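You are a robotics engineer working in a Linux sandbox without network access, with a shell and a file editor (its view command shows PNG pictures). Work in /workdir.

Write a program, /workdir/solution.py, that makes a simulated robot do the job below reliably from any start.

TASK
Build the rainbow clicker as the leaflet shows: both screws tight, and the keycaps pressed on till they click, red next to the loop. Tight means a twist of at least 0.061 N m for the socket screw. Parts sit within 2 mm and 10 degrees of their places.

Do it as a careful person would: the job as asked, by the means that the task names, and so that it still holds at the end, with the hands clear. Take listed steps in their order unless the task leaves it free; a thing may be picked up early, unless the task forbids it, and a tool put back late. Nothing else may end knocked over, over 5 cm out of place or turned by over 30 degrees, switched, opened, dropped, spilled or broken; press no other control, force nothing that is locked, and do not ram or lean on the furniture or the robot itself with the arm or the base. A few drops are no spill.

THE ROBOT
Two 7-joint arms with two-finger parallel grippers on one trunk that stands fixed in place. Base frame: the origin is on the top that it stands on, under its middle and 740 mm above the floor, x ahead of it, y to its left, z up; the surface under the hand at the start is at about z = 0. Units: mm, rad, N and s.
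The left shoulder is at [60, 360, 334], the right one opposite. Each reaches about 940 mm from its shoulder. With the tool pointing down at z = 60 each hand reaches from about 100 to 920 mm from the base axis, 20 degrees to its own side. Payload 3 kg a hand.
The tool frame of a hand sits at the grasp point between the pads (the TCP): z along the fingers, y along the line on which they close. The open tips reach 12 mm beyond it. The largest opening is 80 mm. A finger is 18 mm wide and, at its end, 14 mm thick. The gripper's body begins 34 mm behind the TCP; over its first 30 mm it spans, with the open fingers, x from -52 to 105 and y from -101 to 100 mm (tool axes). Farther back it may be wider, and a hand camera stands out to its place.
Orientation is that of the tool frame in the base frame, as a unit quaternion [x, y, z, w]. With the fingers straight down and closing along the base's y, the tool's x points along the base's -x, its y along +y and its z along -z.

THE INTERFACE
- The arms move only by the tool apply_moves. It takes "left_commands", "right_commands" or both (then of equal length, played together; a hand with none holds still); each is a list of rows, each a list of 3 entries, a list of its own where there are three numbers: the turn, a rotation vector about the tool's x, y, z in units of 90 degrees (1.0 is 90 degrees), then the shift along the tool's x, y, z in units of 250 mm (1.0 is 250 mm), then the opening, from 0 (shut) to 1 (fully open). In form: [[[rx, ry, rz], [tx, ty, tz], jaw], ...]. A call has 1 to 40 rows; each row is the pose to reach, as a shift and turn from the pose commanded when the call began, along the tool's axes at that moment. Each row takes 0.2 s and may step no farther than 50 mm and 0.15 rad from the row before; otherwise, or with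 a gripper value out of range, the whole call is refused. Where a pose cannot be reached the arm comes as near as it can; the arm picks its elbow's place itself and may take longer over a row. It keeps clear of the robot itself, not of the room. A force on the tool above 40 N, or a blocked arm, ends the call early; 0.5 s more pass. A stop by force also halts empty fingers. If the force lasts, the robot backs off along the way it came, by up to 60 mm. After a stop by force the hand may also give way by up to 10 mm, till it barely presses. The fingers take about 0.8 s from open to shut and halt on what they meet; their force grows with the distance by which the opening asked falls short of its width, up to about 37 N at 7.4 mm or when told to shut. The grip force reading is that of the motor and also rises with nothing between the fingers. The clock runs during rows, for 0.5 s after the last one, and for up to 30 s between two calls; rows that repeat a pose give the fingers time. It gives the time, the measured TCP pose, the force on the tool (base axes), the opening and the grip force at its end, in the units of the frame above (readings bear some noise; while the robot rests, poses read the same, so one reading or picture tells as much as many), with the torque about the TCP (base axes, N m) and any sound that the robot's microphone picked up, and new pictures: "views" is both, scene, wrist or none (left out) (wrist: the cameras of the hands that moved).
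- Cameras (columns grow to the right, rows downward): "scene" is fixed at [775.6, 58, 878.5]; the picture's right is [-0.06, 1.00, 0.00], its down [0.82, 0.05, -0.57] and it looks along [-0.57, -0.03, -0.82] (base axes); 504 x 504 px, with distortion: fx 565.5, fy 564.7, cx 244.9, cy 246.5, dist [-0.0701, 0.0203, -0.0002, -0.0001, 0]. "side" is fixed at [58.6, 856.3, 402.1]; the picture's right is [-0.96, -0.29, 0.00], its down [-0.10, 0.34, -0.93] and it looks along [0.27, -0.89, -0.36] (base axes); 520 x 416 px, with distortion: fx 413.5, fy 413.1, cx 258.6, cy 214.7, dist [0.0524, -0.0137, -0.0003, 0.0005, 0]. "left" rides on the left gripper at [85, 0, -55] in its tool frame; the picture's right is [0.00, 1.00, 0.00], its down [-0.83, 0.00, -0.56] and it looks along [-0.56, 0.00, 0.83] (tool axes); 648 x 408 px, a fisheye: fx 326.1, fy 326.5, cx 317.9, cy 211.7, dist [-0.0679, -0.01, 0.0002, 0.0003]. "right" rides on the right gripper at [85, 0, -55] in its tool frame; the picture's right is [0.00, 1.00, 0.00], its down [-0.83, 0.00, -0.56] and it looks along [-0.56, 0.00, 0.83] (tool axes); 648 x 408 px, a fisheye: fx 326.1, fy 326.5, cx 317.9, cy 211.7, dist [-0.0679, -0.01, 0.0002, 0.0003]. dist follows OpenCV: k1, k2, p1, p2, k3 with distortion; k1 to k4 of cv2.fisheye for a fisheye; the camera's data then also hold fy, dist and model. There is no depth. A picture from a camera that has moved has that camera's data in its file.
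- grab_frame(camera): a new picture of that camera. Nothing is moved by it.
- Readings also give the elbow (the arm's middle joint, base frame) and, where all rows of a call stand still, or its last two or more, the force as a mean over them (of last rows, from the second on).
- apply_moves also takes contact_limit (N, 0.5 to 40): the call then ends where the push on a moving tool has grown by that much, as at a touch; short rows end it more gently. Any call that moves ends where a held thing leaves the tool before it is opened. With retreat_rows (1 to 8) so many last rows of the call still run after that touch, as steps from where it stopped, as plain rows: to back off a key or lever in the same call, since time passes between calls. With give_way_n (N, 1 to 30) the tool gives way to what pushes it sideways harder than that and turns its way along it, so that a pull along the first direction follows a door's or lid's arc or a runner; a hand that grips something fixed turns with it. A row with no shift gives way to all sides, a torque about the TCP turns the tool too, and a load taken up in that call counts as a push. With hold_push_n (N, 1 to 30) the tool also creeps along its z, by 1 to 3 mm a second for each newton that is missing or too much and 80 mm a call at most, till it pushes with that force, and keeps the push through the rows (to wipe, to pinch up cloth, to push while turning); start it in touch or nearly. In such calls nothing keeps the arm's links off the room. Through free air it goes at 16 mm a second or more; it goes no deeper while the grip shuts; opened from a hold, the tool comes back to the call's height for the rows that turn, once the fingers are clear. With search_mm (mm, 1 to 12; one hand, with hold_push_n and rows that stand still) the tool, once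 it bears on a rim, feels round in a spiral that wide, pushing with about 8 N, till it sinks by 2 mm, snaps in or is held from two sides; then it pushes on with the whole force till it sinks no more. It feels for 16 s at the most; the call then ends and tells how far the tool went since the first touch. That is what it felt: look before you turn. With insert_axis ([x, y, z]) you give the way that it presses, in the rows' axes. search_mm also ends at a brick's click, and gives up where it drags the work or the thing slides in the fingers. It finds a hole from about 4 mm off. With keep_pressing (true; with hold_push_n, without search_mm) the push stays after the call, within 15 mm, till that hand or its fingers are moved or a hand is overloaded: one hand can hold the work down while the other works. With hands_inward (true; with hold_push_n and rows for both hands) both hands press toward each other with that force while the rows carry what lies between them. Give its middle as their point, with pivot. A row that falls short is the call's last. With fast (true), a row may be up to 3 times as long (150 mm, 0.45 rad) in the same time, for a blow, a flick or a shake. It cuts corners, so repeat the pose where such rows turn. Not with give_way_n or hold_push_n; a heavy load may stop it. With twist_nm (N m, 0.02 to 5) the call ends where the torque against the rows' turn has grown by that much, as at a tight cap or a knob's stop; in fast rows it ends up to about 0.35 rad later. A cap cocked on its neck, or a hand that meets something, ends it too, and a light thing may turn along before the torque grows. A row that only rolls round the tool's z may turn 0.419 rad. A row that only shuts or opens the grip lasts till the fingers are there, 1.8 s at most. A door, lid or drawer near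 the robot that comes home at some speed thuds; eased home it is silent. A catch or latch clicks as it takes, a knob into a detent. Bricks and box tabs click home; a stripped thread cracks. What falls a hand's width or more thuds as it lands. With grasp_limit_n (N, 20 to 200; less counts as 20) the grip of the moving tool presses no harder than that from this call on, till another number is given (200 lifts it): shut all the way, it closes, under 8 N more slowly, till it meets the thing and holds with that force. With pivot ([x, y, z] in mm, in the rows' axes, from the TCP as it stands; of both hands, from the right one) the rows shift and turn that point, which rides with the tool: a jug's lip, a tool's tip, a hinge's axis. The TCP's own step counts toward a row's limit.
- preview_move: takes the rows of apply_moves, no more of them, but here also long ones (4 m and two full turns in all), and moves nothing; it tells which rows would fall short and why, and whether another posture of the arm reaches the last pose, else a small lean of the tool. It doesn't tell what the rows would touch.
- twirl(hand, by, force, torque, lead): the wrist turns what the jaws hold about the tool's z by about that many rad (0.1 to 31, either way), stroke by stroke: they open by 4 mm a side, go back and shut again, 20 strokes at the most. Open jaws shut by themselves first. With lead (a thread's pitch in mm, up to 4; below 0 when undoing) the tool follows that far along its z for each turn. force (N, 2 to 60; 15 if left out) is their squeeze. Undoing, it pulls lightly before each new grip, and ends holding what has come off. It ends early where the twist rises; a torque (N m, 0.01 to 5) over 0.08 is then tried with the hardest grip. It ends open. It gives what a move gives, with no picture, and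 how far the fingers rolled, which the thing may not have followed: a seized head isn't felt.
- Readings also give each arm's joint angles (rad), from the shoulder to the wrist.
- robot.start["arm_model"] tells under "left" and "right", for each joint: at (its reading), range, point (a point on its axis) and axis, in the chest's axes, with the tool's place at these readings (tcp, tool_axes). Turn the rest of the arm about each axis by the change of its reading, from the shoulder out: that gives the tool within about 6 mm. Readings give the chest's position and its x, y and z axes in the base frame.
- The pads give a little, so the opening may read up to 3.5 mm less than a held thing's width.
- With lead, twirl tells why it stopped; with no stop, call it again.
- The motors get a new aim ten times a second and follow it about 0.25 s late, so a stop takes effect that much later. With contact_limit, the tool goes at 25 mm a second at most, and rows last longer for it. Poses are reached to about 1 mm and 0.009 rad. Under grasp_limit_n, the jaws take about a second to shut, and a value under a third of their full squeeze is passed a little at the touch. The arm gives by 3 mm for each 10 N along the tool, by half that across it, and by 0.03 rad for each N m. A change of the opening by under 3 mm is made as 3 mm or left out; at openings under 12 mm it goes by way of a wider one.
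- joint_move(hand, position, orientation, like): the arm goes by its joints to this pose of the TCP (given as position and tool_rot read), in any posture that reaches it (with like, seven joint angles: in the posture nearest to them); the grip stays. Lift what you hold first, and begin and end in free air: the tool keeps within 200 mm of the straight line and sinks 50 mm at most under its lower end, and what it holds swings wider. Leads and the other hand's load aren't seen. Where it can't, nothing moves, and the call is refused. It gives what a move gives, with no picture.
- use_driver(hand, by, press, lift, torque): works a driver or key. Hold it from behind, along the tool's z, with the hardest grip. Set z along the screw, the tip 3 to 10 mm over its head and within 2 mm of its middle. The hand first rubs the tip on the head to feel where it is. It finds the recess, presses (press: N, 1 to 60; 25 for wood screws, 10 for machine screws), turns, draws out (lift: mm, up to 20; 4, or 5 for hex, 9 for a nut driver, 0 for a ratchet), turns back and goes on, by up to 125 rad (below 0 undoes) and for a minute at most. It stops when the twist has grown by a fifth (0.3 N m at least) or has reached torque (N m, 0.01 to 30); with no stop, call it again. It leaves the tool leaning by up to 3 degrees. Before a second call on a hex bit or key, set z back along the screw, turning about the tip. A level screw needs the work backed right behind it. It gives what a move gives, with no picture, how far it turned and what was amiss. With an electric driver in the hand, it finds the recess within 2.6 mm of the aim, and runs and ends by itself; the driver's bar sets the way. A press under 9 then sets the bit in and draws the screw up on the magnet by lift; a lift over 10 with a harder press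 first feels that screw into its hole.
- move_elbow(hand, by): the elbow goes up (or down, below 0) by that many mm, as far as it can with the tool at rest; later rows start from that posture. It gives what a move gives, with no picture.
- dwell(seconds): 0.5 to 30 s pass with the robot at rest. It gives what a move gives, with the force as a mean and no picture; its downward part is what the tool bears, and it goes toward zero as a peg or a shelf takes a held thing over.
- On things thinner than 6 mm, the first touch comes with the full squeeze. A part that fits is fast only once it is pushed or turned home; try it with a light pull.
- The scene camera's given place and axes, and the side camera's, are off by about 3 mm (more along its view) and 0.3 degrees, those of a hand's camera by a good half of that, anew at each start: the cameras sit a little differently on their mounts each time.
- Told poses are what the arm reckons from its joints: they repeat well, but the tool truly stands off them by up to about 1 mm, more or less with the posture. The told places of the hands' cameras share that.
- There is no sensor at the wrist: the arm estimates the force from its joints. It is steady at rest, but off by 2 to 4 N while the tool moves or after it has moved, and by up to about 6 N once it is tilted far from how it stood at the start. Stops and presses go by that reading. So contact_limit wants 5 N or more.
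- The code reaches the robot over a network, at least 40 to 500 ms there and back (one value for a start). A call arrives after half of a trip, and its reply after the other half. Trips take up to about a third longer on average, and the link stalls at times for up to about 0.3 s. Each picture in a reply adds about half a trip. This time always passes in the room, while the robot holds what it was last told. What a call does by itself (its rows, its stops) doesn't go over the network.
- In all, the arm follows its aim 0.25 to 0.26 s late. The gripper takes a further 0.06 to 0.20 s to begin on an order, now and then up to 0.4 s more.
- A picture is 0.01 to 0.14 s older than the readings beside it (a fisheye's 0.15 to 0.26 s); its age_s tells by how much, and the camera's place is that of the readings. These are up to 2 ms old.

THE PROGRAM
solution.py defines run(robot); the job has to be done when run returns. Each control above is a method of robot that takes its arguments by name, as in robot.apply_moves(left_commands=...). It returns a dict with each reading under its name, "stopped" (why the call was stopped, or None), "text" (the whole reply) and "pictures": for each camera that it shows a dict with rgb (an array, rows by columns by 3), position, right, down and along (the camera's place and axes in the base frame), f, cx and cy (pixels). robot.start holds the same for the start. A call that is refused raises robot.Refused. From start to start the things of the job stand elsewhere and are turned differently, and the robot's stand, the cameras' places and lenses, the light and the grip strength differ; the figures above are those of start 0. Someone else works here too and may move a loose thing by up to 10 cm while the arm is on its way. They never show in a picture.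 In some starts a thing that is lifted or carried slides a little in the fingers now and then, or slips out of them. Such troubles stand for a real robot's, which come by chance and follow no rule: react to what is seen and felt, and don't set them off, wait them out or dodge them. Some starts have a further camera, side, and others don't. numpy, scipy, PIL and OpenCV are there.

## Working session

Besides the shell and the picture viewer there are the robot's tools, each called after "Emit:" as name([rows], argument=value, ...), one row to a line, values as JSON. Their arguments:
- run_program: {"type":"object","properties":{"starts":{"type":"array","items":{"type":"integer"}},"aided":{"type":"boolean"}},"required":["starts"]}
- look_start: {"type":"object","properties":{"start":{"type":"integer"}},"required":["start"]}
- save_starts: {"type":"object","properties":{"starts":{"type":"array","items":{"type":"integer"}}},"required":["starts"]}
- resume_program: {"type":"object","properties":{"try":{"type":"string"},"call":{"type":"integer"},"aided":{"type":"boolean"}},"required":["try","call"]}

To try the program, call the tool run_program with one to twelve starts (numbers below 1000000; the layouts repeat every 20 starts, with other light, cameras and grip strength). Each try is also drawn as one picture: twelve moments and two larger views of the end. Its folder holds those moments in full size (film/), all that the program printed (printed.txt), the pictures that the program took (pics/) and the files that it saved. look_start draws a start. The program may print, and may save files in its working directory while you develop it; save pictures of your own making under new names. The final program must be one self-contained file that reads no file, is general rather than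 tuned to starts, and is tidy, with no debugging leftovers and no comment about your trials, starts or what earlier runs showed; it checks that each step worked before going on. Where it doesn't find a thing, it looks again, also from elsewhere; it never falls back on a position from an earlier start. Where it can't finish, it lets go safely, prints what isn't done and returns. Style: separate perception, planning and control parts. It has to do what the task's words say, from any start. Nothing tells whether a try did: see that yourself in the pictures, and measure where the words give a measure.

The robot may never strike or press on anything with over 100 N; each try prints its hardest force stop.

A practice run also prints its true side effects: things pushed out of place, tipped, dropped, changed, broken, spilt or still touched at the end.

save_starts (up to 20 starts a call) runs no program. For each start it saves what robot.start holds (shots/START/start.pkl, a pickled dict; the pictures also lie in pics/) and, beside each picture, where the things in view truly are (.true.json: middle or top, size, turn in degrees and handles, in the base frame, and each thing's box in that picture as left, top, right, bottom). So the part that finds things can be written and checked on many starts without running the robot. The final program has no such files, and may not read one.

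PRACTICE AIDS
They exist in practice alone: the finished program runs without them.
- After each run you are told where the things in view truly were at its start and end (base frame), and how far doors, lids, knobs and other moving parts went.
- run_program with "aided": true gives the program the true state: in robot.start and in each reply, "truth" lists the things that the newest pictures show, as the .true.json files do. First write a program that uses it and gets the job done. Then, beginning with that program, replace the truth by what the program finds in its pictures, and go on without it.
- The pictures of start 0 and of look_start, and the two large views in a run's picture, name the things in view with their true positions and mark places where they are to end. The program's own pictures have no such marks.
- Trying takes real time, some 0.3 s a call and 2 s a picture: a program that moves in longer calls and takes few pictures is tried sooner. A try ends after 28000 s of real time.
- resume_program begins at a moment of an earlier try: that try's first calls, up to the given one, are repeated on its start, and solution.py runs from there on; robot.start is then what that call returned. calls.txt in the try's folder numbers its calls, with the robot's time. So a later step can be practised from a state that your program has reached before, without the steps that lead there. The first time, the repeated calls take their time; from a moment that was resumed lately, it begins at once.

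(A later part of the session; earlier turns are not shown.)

View /workdir/pics/a.png

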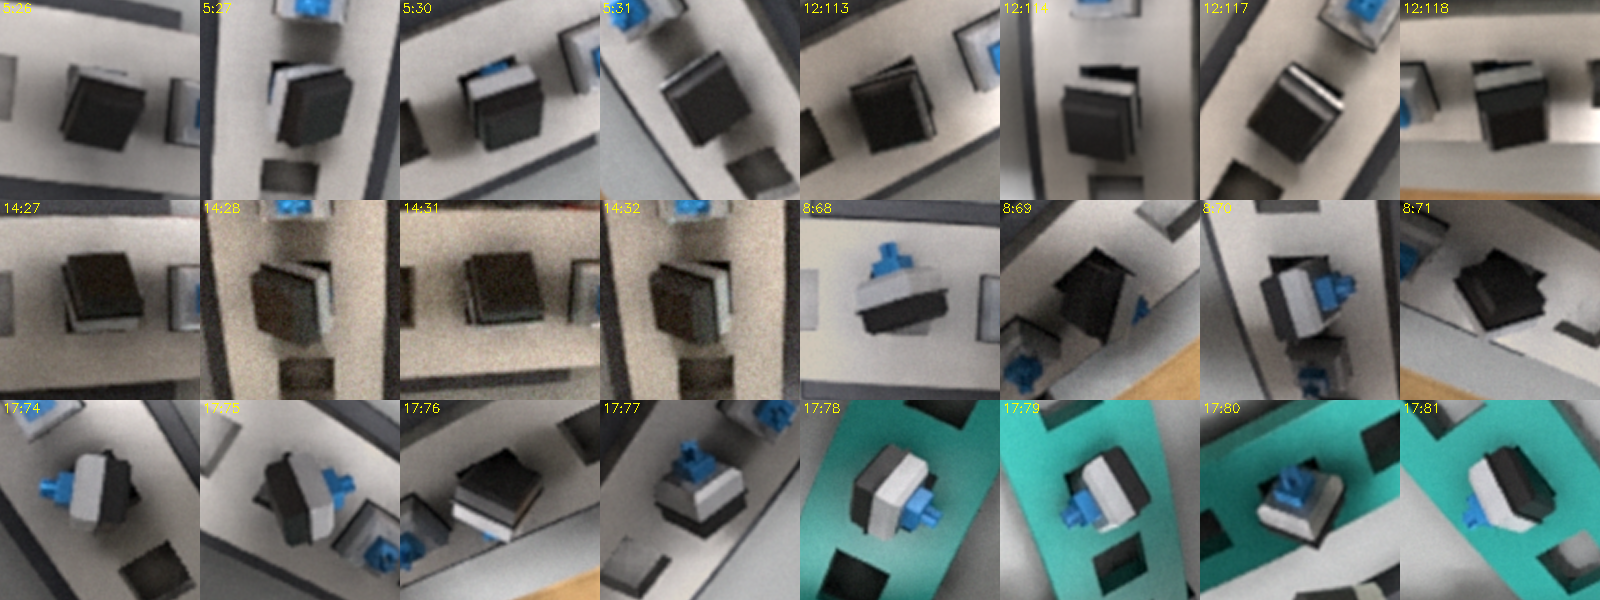

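```bash
cd /workdir && sed -n '/^class Shape/,/^def sweep/p' src/1_perception.py && awk '$1>=1947 && $1<2100' runs/065_start1/log.txt | sed -E 's/ \[[^]]*\] cpu/ cpu/; s/ +/ /g' | cut -c1-130 | grep -v "take see" | head -14
```

```text
class Shape:
    """Convex painted solids, in stacks that stand along x, and lines that show on faces turned up."""

    def __init__(self, solids=(), marks=(), pitch=1.5):
        self.solids = [(paint, np.vstack(loops)) for paint, *loops in solids]
        self.marks = [np.vstack(x) for x in zip(*(walk(loop, pitch) for loop in marks))]
        self.pitch = pitch

    def hulls(self, view, pose):
        """Each solid's paint, outline in its own frame and outline in pixels, nearest first."""
        eye = pose.inverse(view.camera.p)

        def remoteness(solid):
            low, high = solid[1].min(0), solid[1].max(0)
            aside = np.inf if high[0] - low[0] > 50 else abs(round((low[0] + high[0]) / 2) - eye[0])
            return aside, max(low[2] - eye[2], eye[2] - high[2])

        hulls = []
        for paint, corners in sorted(self.solids, key=remoteness):
            pixels = view.project(pose(corners))
            order = cv2.convexHull(np.float32(pixels), returnPoints=False)[:, 0]
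            hulls.append((paint, corners[order], pixels[order]))
        return hulls

    def lines(self, view, pose, hulls):
        """The lines that show: paint within, own points, pixels and outward normals of each."""
        found = [(paint, *walk(loop, self.pitch), hulls[:index] + [h for h in hulls[index + 1:] if h[0] == paint])
                 for index, (paint, loop, _) in enumerate(hulls)]
        if self.marks and pose.inverse(view.camera.p)[2] > self.marks[0][:, 2].max():
            found.append((None, *self.marks, [h for h in hulls if h[1][:, 2].max() > self.marks[0][0, 2] + 0.3]))
        for paint, points, directions, nearer in found:
            pixels = view.project(pose(points))
            for _, _, hull in nearer:
                shown = depth_inside(hull, pixels) < 0.1
                points, directions, pixels = points[shown], directions[shown], pixels[shown]
            if len(points):
                along = unit(view.project(pose(points + 0.1 * directions)) - pixels)
                yield paint, points, pixels, np.c_[along[:, 1], -along[:, 0]]

    def agreement(self, view, pose, shifts=NO_SHIFT):
        """How well the picture bears out the shape at this pose, for each of some small shifts."""
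        height, width = view.clear.shape
        moves = np.int32(np.round(view.project(pose.p + shifts) - view.project(pose.p))) @ [1, width]

        def total(image, pixels, layer=0):
            index = np.int32(np.round(pixels)) @ [1, width] + layer * height * width
            return image.ravel().take(index[:, None] + moves, mode="clip").sum(0, dtype=float)

        hulls = self.hulls(view, pose)
        edge = length = fill = area = 0
        for _, _, pixels, normals in self.lines(view, pose, hulls):
            edge += total(view.edges, pixels, edge_layers(normals))
            length += 0.7 * total(view.clear, pixels) + 0.3 * len(pixels)
        if hulls:
            every = np.vstack([hull for _, _, hull in hulls])
            step = self.pitch * view.scale(pose.p)
            grid = lattice(*[np.arange(low, high, step) for low, high in zip(every.min(0), every.max(0))])
            for paint, _, hull in hulls:
                within = depth_inside(hull, grid) > 0
                fill += total(view.paint(paint), grid[within]) - 0.6 * total(view.clear, grid[within])
                area += within.sum()
                grid = grid[~within]
        return edge / (length + 1e-9) + fill / (area + 1e-9)

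    def misfit(self, view, pose, reach):
        """Finds the picture's edges within `reach` pixels of the shape's lines.

        Gives the matched points, the pixels that each moves per mm along the base's axes, the
        pixels that it has to move, and how many points were in sight.
        """
        steps = np.arange(-reach - 2, reach + 2.01, 0.5)
        terms, in_sight = [], 0
        for paint, points, pixels, normals in self.lines(view, pose, self.hulls(view, pose)):
            scan = pixels[:, None] + normals[:, None] * steps[:, None]
            aside = (normals[:, ::-1] * [1, -1])[:, None]
            colour = sum(view.sample(view.smooth, scan + k * aside) for k in (-1, 0, 1)) / 3
            slope = norm(colour[:, 4:-2] - colour[:, 2:-4], axis=2) / (colour.mean((1, 2))[:, None] + 25)
            before, here, after = slope[:, :-2], slope[:, 1:-1], slope[:, 2:]
            merit = np.sqrt(here) * (here >= before) * (here >= after) * (here > 0.045)
            merit *= np.exp(-0.5 * (steps[4:-4] / reach) ** 2)
            if paint in PAINTS:
                sure = view.sample(view.paint(paint), scan)
                merit *= ramp(sure[:, :-8] - sure[:, 8:], 0.1, 0.7)
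            elif paint == "black":
                merit *= colour[:, 5:-3].sum(2) > colour[:, 3:-5].sum(2)
            best = np.arange(len(points)), merit.argmax(1)
            peak = (before[best] - after[best]) / (before[best] - 2 * here[best] + after[best] - 1e-9)
            offset = steps[4:-4][best[1]] + 0.25 * np.clip(peak, -1, 1)
            shown = view.sample(view.clear, scan[:, 1:-1]).all(1)
            in_sight += shown.sum()
            world = pose(points)
            gain = ((view.project(world[:, None] + 0.1 * np.eye(3)) - pixels[:, None]) * normals[:, None]).sum(2)
            terms.append(np.c_[world, gain * 10, offset][shown & (merit[best] > 0)])
        terms = np.vstack(terms + [np.zeros((0, 7))])
        return terms[:, :3], terms[:, 3:6], terms[:, 6], in_sight


def twist_gains(frame, points, gains):
    """How edge points move in a picture when a frame that carries them is nudged."""
    return np.c_[gains @ frame.R, cross(points - frame.p, gains) @ frame.R]


def robust_weights(offsets, reach):
    return 1 / (1 + (offsets / max(0.5, reach / 3)) ** 2)


# How far a pose may be drawn along and about the base's axes.
FREE = (3, 3, 3, 0.3, 0.3, 0.3)
LEVEL = (3, 3, 0.01, 1e-4, 1e-4, 0.3)
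# From how many pixels off, round by round, edges draw a large shape whose pose is known only roughly.
FROM_AFAR = (12, 10, 8, 6, 4, 3, 2, 2)


def align(views, shape, pose, slack=FREE, reaches=(3, 3, 2, 2, 1.5), axes=np.eye(3)):
    """Draws a pose onto the edges in the views. `slack` is how far it may be off along and about `axes`."""
    stiffness, moved = np.diag(1 / np.square(slack)), np.zeros(6)
    for reach in reaches:
        frame = Pose(pose.p, axes)
        matrix, pull = stiffness.copy(), -stiffness @ moved
        for view in views:
            points, gains, offsets, _ = shape.misfit(view, pose, reach)
            rows = twist_gains(frame, points, gains)
            weighted = rows.T * robust_weights(offsets, reach)
            matrix += weighted @ rows
            pull += weighted @ offsets
        twist = np.linalg.solve(matrix, pull)
        pose, moved = frame.nudged(twist) @ frame.inverse @ pose, moved + twist
    return pose


def edge_share(views, shape, pose):
    """The share of the shape's lines in sight that lie on an edge of the picture."""
    misfits = [shape.misfit(view, pose, 2) for view in views]
    return sum((np.abs(m[2]) < 1).sum() for m in misfits) / max(8, sum(m[3] for m in misfits))


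def agreement(views, shape, pose, shifts=NO_SHIFT):
    return np.mean([shape.agreement(view, pose, shifts) for view in views], 0)


def search(views, shape, poses, shifts, keep=1):
    """The best few of the poses, each moved by the shift that suits it best."""
    ranked = []
    for pose in poses:
        scores = agreement(views, shape, pose, shifts)
        ranked.append((scores.max(), pose.shifted(shifts[scores.argmax()])))
    return [pose for _, pose in sorted(ranked, key=lambda entry: -entry[0])[:keep]]


def sweep(views, shape, pose, span=12.0):
1947.9 fit screwdriver [174, 175, 176, 177] [ 435.5 -157.33 6.09] y171.3 t90.1 s0.57 False TRUE [ 0.4 -1.7 0. ] y-9.0 t90
1947.9 SETBACK found no way to take the screwdriver v177
1963.8 take get at the screwdriver right c593 [445.13 -83.12 22.42] y-3.0 t136.0 cpu0.1
1964.8 pick v178 d [-0.93 0.03 0. ] [ 0.1 -0.2 0. ] ag0.71 es0.48 TRUE [ 1.2 -1.8 0. ] y-9.0 t90
1970.7 grip 58.5 [-3.5 -1.2 2.3] 29.2
1973.6 SETBACK found no way to reach the holder v178
1973.6 SETBACK found no way to lay the screwdriver down v178
1974.5 grip 58.5 [-3.1 -0.6 0.9] 29.9
1980.7 take go back right c0 [ 407.39 -151.33 101.42] y-60.0 t165.0 cpu0.1
1980.7 SETBACK found no way to reach the holder v178
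1980.7 SETBACK found no way to lay the screwdriver down v178
1981.7 grip 58.5 [-2.4 -1.8 0.7] 30.3
1988.6 take go back right c0 [451.33 -92.63 65.65] y180.0 t165.0 cpu0.1
1988.6 SETBACK found no way to reach the holder v178
```

```bash
cd /workdir && wc -l src/*.py && diff -r src /tmp/src_064 && echo same && cat src/3_parts.py
```

```text
   161 src/0_geometry.py
   357 src/1_perception.py
   149 src/2_scene.py
   382 src/3_parts.py
   500 src/4_planning.py
   340 src/5_handling.py
   318 src/6_control.py
   195 src/7_job.py
   604 src/8_steps.py
  3006 total
same
# ======================================================================================
# Perception: the loose parts
# ======================================================================================

@dataclass(eq=False)
class Kind:
    """What all parts of one sort share."""
    name: str
    shape: Shape
    cues: list  # what it is spotted by: a paint, the heights where that may lie, its size and its weight
    convincing: float  # the agreement with pictures from which it counts as found
    middle: np.ndarray
    waist: np.ndarray  # where it is gripped to be laid down elsewhere
    holds: list  # the poses in the hand in which it can be built in or used, the best first
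    width: float  # across those holds
    faces: int  # how often it looks the same round its axis; 0 if it is round
    rests: tuple  # the tilts at which it lies on a level top: the one to take it from, then each a regrasp farther
    brinks: tuple  # the tilts beyond which it falls toward the next of those
    leans: tuple = ()  # groups of tilts at which it may lean on something
    spikes: int = 0  # how many of its first solids the fingers keep off

    @cached_property
    def corners(self):
        return np.vstack([corners for _, corners in self.shape.solids])

    @cached_property
    def bulk(self):
        return np.vstack([corners for _, corners in self.shape.solids[self.spikes:]])

    def boxes(self, pose, margin=0.0):
        return [Box(pose, corners.min(0), corners.max(0), margin) for _, corners in self.shape.solids]

    def posed(self, place, axes):
        return Pose(place - axes @ self.middle, axes)

    def standing(self, pose, floor):
        """The pose moved up or down till the part touches a floor."""
        return pose.shifted(UP * (floor - pose(self.corners)[:, 2].min()))


def hanging(depth, tilts=(0,)):
    """The poses, in a hand at some tilts, of an upright part whose origin is that far below the grasp point."""
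    return [Pose(UP * depth, tool_axes(0, tilt * DEG)).inverse for tilt in tilts]


SWITCH_BODY = [("black", square(11.6, 0), square(14, 1.2), square(14, 5))]
SWITCH_TOP = [("black", square(15.8, 5), square(15.8, 5.8)),
              ("grey", square(13.9, 5.8), square(13.9, 10.5), square(12, 11.6))]
SWITCH_STEM = [("stem", square(6.5, 11.6), square(6.5, 15.4)), ("stem", ring(2, 15.4, 8), ring(2, 18.6, 8))]
SWITCH = Kind(
    "switch", Shape(SWITCH_BODY + SWITCH_TOP + SWITCH_STEM, pitch=1.2),
    [("stem", (4, 9, 14), 7, 0.7), ("black", (4, 10), 15, 0.7)],
    convincing=0.3, middle=UP * 9.3, waist=UP * 8, holds=hanging(19.4) + hanging(20.6, (12, -12)),
    width=13.9, faces=4, rests=(0, 100, 123), brinks=(38, 114), leans=((18, 36), (56, 114), (145, 165)))
SCREW = Kind(
    "screw", Shape([("steel", ring(2.3, 0), ring(2.3, 12)), ("steel", ring(4.05, 12), ring(4.05, 16.8))], pitch=1.0),
    [("steel", (4,), 12, 1)], convincing=0.21, middle=UP * 10, waist=UP * 14.4,
    holds=[Pose([4.0, 0, 10.1]) @ hold for hold in hanging(14.4, [50])], width=8.1, faces=0,
    rests=(80, 180), brinks=(150,), leans=((0, 20, 35, 50), (65, 80, 95), (110, 125, 140)))
SCREW_HEAD = Shape(SCREW.shape.solids[1:], [ring(2.2, 16.8, 6)], pitch=1.0)
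CAPS = [Kind(
    f"{colour} keycap",
    Shape([(colour, square(21, 0, 2.8), square(21.8, 1, 2.8), square(21.1, 11.5, 2.8), square(19, 13, 2.3))],
          [square(20.2, 12.4, 2.5)]),
    [(colour, (8,), 22, 1)], convincing=0.45, middle=UP * 6.5, waist=UP * 7,
    holds=hanging(15) + hanging(16, (12, -12)), width=21.8, faces=4,
    rests=(0, 92, 180), brinks=(55, 104), leans=((15, 28), (42, 60), (120, 140, 160))) for colour in CAP_COLOURS]
TOP_PLATE = Kind(
    "top plate", PLATE, [("teal", (6, 15), 38, 1)], convincing=0.3, middle=UP * -3, waist=UP * -3,
    holds=[Pose([along, 0, 0]) @ hold for along in (0, -35, 35, -70, 70, -92, 92) for hold in hanging(6.5)],
    width=38, faces=2, rests=(0,), brinks=())
DRIVER = Kind(
    "screwdriver",
    Shape([("plain", ring(1.9, 0), ring(2.2, 43.7)), ("plain", ring(8.2, 104.6), ring(8.2, 105.3)),
           ("handle", hexagon(8.3, 43.7), hexagon(13.6, 53.7), hexagon(13.6, 99.3), hexagon(10.1, 104.6))]),
    [("handle", (12,), 24, 1)], convincing=0.3, middle=UP * 75, waist=UP * 85, holds=hanging(85, (0, -20, -38)),
    width=24, faces=6, rests=(0, 90), brinks=(-5,), leans=((60, 75), (105, 120, 135)), spikes=1)
BARE_DRIVER = Shape([("plain", corners) for _, corners in DRIVER.shape.solids])
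# How many small parts of each kind lie about, the easiest to tell first.
STOCK = {**dict.fromkeys(CAPS, 1), SWITCH: len(POCKETS), SCREW: len(SCREW_HOLES)}


@dataclass(eq=False)
class Part:
    """A part on the table, in a hand or built in."""
    kind: Kind
    pose: Pose
    backing: float = 0.0  # how many views show something like it there
    measured: bool = False
    flat: bool = False
    held: Pose = None  # its pose in the hand
    seat: Pose = None  # its pose in the case
    clicked: bool = False
    chances: int = 0  # how often it may still be tried in the hold that it is in

    @property
    def place(self):
        return self.pose(self.kind.middle)

    @property
    def ready(self):
        """Whether it lies so that it can be taken in the hold in which it is built in."""
        return self.kind is TOP_PLATE or (self.flat and abs(self.pose.tilt - self.kind.rests[0] * DEG) < 0.1)


def standing_out(kind, seat, surface):
    """The solids of a part in a seat, as far as they stand above a surface."""
    return [(paint, np.maximum(seat(corners), [-np.inf, -np.inf, surface]))
            for paint, corners in kind.shape.solids if seat(corners)[:, 2].max() > surface + 0.5]


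def clicker_shape(parts, surface):
    """What shows of the case and of those parts that are built in, in the case's frame."""
    solids = [solid for part in parts if part.seat for solid in standing_out(part.kind, part.seat, surface)]
    return plate_shape(surface, solids) if surface else case_shape(solids)


def apart(case, other):
    """How far the screw holes lie apart in two poses of the case."""
    ends = lattice(SCREW_HOLES, [0], [0])
    return norm((case(ends) - other(ends))[:, :2], axis=1).mean()


def fit_case(views, shape, expected, span=12):
    """The pose of the case, or None. It counts as moved only where that fits clearly better."""
    fits = [align(views, shape, sweep(views, shape, expected, reach), LEVEL, (2, 2, 1.5)) for reach in (1.5, span)]
    case = max(fits, key=lambda fit: agreement(views, shape, fit)[0] - 0.05 * (apart(fit, expected) > 3))
    return case if edge_share(views, shape, case) > 0.35 else None


def ridden_up(views, shape, expected, span):
    """The pose of the case if one of its ends lies on an end stop of the cradle, else None."""
    level = align(views, shape, sweep(views, shape, expected, span), LEVEL, (2, 2, 1.5))
    case = align(views, shape, level, (10, 10, 10, 0.1, 0.1, 0.1), 2 * FROM_AFAR)
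    plain = edge_share(views, shape, case) > max(0.55, edge_share(views, shape, level) + 0.15)
    return case if plain and abs(case.R[2, 0]) > 2 * DEG else None


def stem_shows(views, pose):
    """Whether the stem of a switch in this pose is to be seen. An empty pocket looks much like the rest of one."""
    return consensus(views, "stem", pose(ring(2, 15.4)))[0].mean() > 0.4


def head_contrast(view, case, pose):
    """How much less of the top plate shows where a screw's head in this pose would hide it than round about."""
    patch = lattice(np.arange(78, 103, 0.5), np.arange(-18, 18.1, 0.5), [PLATE_SEAT])
    patch = patch[norm(patch - [SCREW_HOLES[1], 0, PLATE_SEAT], axis=1) > 3.1]
    points = case(patch * [np.sign(case.inverse(pose.p)[0]), 1, 1])
    points = points[view.sees(points)]
    depth = depth_inside(SCREW_HEAD.hulls(view, pose)[0][2], view.project(points)) / view.scale(points)
    teal = view.read(view.paint("teal"), points)
    behind, beside = teal[depth > 0.5], teal[(depth < -1) & (depth > -5)]
    return (beside.mean() - behind.mean()) * ramp(len(behind), 10, 50) if min(len(behind), len(beside)) else 0.0


def find_head(views, case, seat):
    """The upright pose that fits the head of the screw in a seat, however far that is in; None if there is none."""
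    across = np.arange(-6, 6.1, 0.5)
    pose, = search(views, SCREW_HEAD, [case @ seat], lattice(across, across, np.arange(-4.5, 1.1)))
    pose = align(views, SCREW_HEAD, pose, (3, 3, 0.5, 1e-4, 1e-4, 1e-4), (2, 1.5))
    return pose if max(head_contrast(view, case, pose) for view in views) >= 0.4 else None


def shank_shows(views, case, head):
    """Whether a shank sticks out over the top plate from a screw's head, so that the screw must have toppled."""
    spokes = np.vstack([ring(radius, PLATE_SEAT + 3, 36) for radius in range(7, 12)])
    points, hidden, counted = case(case.inverse(head.p) * [1, 1, 0] + spokes), 0, 0
    for view in views:
        pixels = view.project(points)
        behind = case.inverse(view.hit(pixels, case.p[2] + PLATE_SEAT))
        counts = view.sees(points) & (np.abs(behind[:, :2]) < (103, 18)).all(1)
        for _, _, hull in SCREW.shape.hulls(view, head):
            counts &= depth_inside(hull, pixels) < -view.scale(head.p)
        hidden += (counts * (1 - view.read(view.paint("teal"), points))).reshape(-1, 36).sum(0)
        counted += counts.reshape(-1, 36).sum(0)
    shares = hidden / np.maximum(counted, 4)
    return shares.max() - np.median(shares[counted > 0]) > 0.6


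TABLE = ((-50, 640), (-570, 570))


def spots(views, paint, ground, heights, size, blinds):
    """How surely the views show a patch of a paint, of about that size, over each point of a 2 mm grid."""
    total = weight = 0.0
    for view in views:
        sure = view.glitter() if paint == "steel" else view.tint(paint)
        shown = np.float32(cv2.erode(view.uncovered(blinds), np.ones((7, 7) if paint == "steel" else (3, 3))))
        pixels = np.float32([view.project(ground + UP * height) for height in heights])
        nearness = np.float32(view.scale(ground) ** 0.5)
        total += nearness * view.sample(np.float32(sure) * shown, pixels)
        weight += nearness * view.sample(shown, pixels)
    sure = np.max([cv2.GaussianBlur(layer, (0, 0), size / 8) for layer in total / (weight + 0.05 * len(views))], 0)
    return sure - cv2.morphologyEx(sure, cv2.MORPH_OPEN, np.ones((size // 2 + 9,) * 2))


def sightings(views, kind, world, around=(0, 0), span=1000, tight=False, before=()):
    """Places on the table, up to a span from a point, that show something like the part, with how surely they do.

    Given the same views from before, only what is new in them counts. Places far from the mat count less.
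    """
    def evidence(pictures):
        return sum(share * spots(pictures, paint, ground, heights, size, world.blinds(kind, paint, tight))
                   for paint, heights, size, share in kind.cues)

    xs, ys = (np.arange(max(low, at - span), min(high, at + span), 2.0) for at, (low, high) in zip(around, TABLE))
    ground = lattice(xs, ys, [0]).reshape(len(xs), len(ys), 3)
    ground[..., 2] = world.floor(ground)
    sure = 1.5 * (evidence(views) - cv2.dilate(evidence(before), np.ones((5, 5)))) if before else evidence(views)
    peaks = (sure >= cv2.dilate(sure, np.ones((15, 15)))) & (sure > 0.2)
    sure *= 1 - 0.55 * ramp(world.floors[1].distance(ground), 230, 400)
    if not before and any(paint not in PAINTS for paint, *_ in kind.cues):
        sure[np.any([box.distance(ground) < 15 for box in world.base_plates], 0)] *= 0.7
    return sorted(zip(ground[peaks] + UP * np.mean(kind.cues[0][1]), sure[peaks]), key=lambda entry: -entry[1])


def attitudes(kind, tilts, spun):
    """Axes for a part at some tilts (degrees), toward all headings and, if spun, all round its own axis."""
    period = 360 / kind.faces if kind.faces else 1
    for tilt in tilts:
        if tilt % 180 == 0:
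            angles = lattice([0], [tilt], np.arange(0, period, 11.25))
        elif spun and kind.faces:
            angles = lattice(np.arange(0, 360, 30), [tilt], np.arange(0, period, 22.5))
        else:
            angles = lattice(np.arange(0, 360, 15), [tilt], [0])
        yield from (leaning(*triple) for triple in angles * DEG)


def fit_standing_driver(views, pose):
    """The pose of the screwdriver in its holder or leaning on the outside of it, and how well the views bear it out."""
    shape, upright = DRIVER.shape, Pose(pose(UP * 18), leaning(pose.yaw))
    leans = lattice(*[np.linspace(-0.06, 0.06, 7)] * 2, [-0.3, 0, 0.3])
    inside, = search(views, shape, [upright @ Pose(R=turn(lean)) @ Pose(-UP * 18) for lean in leans], NO_SHIFT)
    inside = align(views, shape, inside, LEVEL)
    outside = [align(views, shape, inside @ Pose(UP * 100, turn(lean)) @ Pose(-UP * 100), (20, 20, 1, 0.3, 0.3, 0.3),
                     FROM_AFAR) for lean in ring(0.18, 0, 6)]
    poses = [inside] + [pose for pose in outside if pose.tilt > 0.14]
    return max([(pose, agreement(views, shape, pose)[0]) for pose in poses], key=lambda fit: fit[1])


def refit(views, kind, pose):
    """The pose of a part that should be about where it is expected, and how well the views bear it out."""
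    if kind is TOP_PLATE:
        pose = align(views, PLATE, sweep(views, PLATE, pose), LEVEL)
        return pose, edge_share(views, PLATE, pose) - 0.2
    if kind is DRIVER and pose.tilt < 0.2:
        return fit_standing_driver(views, pose)
    pose = align(views, kind.shape, pose, LEVEL)
    return pose, agreement(views, kind.shape, pose)[0]


def along_sight(point, eye, height):
    """A point moved along the line of sight till it is at a height."""
    return point + (point - eye) * (height - point[2]) / (point[2] - eye[2])


def swung(held, tip):
    """The screwdriver's pose in the hand with its tip somewhere else and its axis still between the pads."""
    pivot = held(UP * held.inverse.p[2])
    return Pose(tip, turn(swing(held.R[:, 2], unit(pivot - tip))) @ held.R)


def fit_driver(view, expected):
    """The pose of the held screwdriver.

    Seen end on, its handle mirrors the table, so only its edges tell how it leans. Seen from the side, one camera
    can hardly tell how far off it is, so its height stays as it was.
    """
    def best_near(starts):
        fits = [draw(DRIVER.shape, start @ Pose(R=leaning(spin)), reaches=FROM_AFAR)
                for start in starts for spin in (0, 30 * DEG)]
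        return max(fits, key=lambda fit: score(fit) - min(0.1, 0.02 * norm(fit.p - expected.p)))

    def score(fit):
        return agreement([view], DRIVER.shape, fit)[0]

    draw = partial(align, [view], slack=(8, 1, 8, 0.01, 0.1, 0.01), axes=view.tool.levelled().R)
    pose = best_near([expected])
    if score(pose) < DRIVER.convincing + 0.1:
        slips = lattice([-7, 0, 7], [0], np.arange(-12, 25, 6), [0], np.arange(-0.9, 0.91, 0.1), [0])
        slid = [view.tool.nudged(slip) @ view.tool.inverse @ expected for slip in slips]
        pose = best_near([expected, *search([view], DRIVER.shape, slid, NO_SHIFT, keep=3)])
    if score(pose) < DRIVER.convincing:
        return None
    if unit(view.camera.p - pose(DRIVER.middle)) @ pose.R[:, 2] > 0.8:
        butt = Pose(pose(UP * 100), view.tool.R)
        leans = [butt.nudged([0, 0, 0, 0, lean, 0]) @ butt.inverse @ pose for lean in np.arange(-0.15, 0.16, 0.05)]
        return max([pose] + [draw(BARE_DRIVER, start, reaches=(3, 3, 2, 2)) for start in leans], key=score)
    if norm(pose.p - expected.p) < 5 and norm(expected.twist_to(pose)[3:]) < 3.5 * DEG:
        return expected
    if abs(pose.p[2] - expected.p[2]) > 8 or norm(pose.p - expected.p) > 20:
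        return pose
    tip = along_sight(pose.p, view.camera.p, expected.p[2])
    return view.tool @ swung(view.tool.inverse @ expected, view.tool.inverse(tip))


def fit_tip(view, pose):
    """The screwdriver's tip, found where its key stands out against the top plate: across it, then along it."""
    red, green, _ = cv2.split(view.smooth)
    along, across, _ = view.tool.levelled().R.T
    steps = np.arange(-14, 14.01, 0.1)
    scans = view.read(view.smooth, pose(lattice([0], [0], np.arange(0, 18.0)))[:, None] + np.outer(steps, across))
    edges = np.sqrt(norm(np.gradient(scans, axis=1), axis=2)).mean(0)
    pairs = np.max([np.roll(edges, half) * np.roll(edges, -half) for half in range(18, 24)], 0)
    pose = pose.shifted(across * steps[(pairs * ramp(np.abs(steps), 6, 1.5)).argmax()])
    teal = np.log(np.maximum(green - 0.7 * red, 0) + 20)
    scan = view.read(teal, pose.p + np.outer([-0.6, 0, 0.6], across)[:, None] + np.outer(steps, along)).mean(0)
    rises = scan[10:] - np.maximum.accumulate(scan)[:-10] - 0.007 * np.abs(steps[5:-5] - 1.5)
    return pose.p + along * (steps[rises.argmax() + 5] - 1.5)


def fit_hold(view, kind, held):
    """The pose of a part that was taken in a known hold, or None if it has left that hold."""
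    expected = view.tool @ held
    draw = partial(align, [view], kind.shape, axes=view.tool.levelled().R)
    if kind is DRIVER:
        return fit_driver(view, expected)
    if kind is TOP_PLATE:
        pose = draw(sweep([view], PLATE, expected), (3, 1, 1, 0.02, 0.1, 0.02), (6, 4, 3, 2, 2, 1.5))
    else:
        pose = draw(expected, (1, 0.2, 1, 1e-3, 1e-3, 1e-3) if kind is SCREW else (3, 1, 0.01, 1e-4, 1e-4, 1e-4))
        if norm(pose.p - expected.p) > 2:
            return None
    glossy = kind in CAPS  # seen from so low, its top mirrors the room
    return pose if agreement([view], kind.shape, pose)[0] > (-0.05 if glossy else kind.convincing / 2) else None


def fit_plate(views, table):
    """The pose of the top plate wherever it has come to lie, and how well the views bear it out."""
    poses = filter(None, [spot_plate(views, table + height) for height in (6, 14, 18, 23, 30, 37, 44)])
    poses = [align(views, PLATE, sweep(views, PLATE, pose), FREE, (8, 6, 4, 3, 2, 2)) for pose in poses]
    return max([refit(views, TOP_PLATE, pose) for pose in poses], key=lambda fit: fit[1], default=(None, 0))


def right_way_up(views, kind, pose):
    """A keycap's pose or, where the dark socket of its underside shows on the other face, that turned over."""
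    doubt = 0.0
    for view, (height, outward) in itertools.product(views, ((0, -1), (2 * kind.middle[2], 1))):
        facing = outward * unit(pose.inverse(view.camera.p) - UP * height)[2]
        if facing > 0.25 and view.sees(pose(UP * height)) and agreement([view], kind.shape, pose)[0] > 0.2:
            middle, face = (view.read(view.smooth, pose(ring(radius, height))).max(1) for radius in (1, 5.5))
            doubt += facing * outward * (1 if middle.min() < 0.8 * np.median(face) else -1)
    return kind.posed(pose(kind.middle), pose.R @ turn([np.pi, 0, 0])) if doubt > 0 else pose


def lettering(views, pose):
    """How surely what looks like a screw in this pose is only print: then it fits nearly as well round about."""
    shifts = np.vstack([ring(radius, 0, 40) for radius in (18, 20, 22, 24)])
    poses = [SCREW.posed(pose(SCREW.middle), leaning(quarter * np.pi / 2) @ pose.R) for quarter in range(4)]
    return ramp(max(agreement(views, SCREW.shape, other, shifts).max() for other in poses), 0.13, 0.22)


def fit_part(views, kind, place, world):
    """The pose of a part near a place, how well the views bear it out, and whether it lies flat."""
    if kind is TOP_PLATE:
        return *fit_plate(views, world.table), True
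    shape, across = kind.shape, np.arange(-7.5, 7.6, kind.shape.pitch)
    fits = []
    for tilt, floor in lattice(kind.rests, np.unique(world.floor(place + ring(10, 0)))):
        poses = [kind.standing(kind.posed(place, axes), floor) for axes in attitudes(kind, [tilt], False)]
        for pose in search(views, shape, poses, lattice(across, across, [0]), keep=3):
            pose = align(views, shape, pose, LEVEL)
            flat = world.bears(kind, pose, floor)
            doubt = 0.1 * (not flat) + 0.04 * (tilt != kind.rests[0])
            fits.append((pose, agreement(views, shape, pose)[0] - doubt, flat))
    if world.uneven(place) or max(fit[1] for fit in fits) < kind.convincing + 0.15:
        for tilts in kind.leans:
            poses = [kind.posed(place, axes) for axes in attitudes(kind, tilts, True)]
            poses = search(views, shape, poses, lattice(across, across, across[::2]), keep=8)
            for pose in search(views, shape, poses, lattice(*[np.arange(-1, 1.1, 0.5)] * 3), keep=2):
                if kind is DRIVER:
                    pose = align(views, shape, pose, (20, 20, 20, 0.3, 0.3, 0.3), 2 * FROM_AFAR)
                pose = align(views, shape, pose)
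                doubt = 0.06 if world.props(kind, pose) else 0.2
                fits.append((pose, agreement(views, shape, pose)[0] - doubt, False))
    pose, score, flat = max(fits, key=lambda fit: fit[1])
    if kind is SCREW and world.floor(place) == world.table:
        score -= 0.18 * lettering(views, pose)
    return right_way_up(views, kind, pose) if kind in CAPS else pose, score, flat
```

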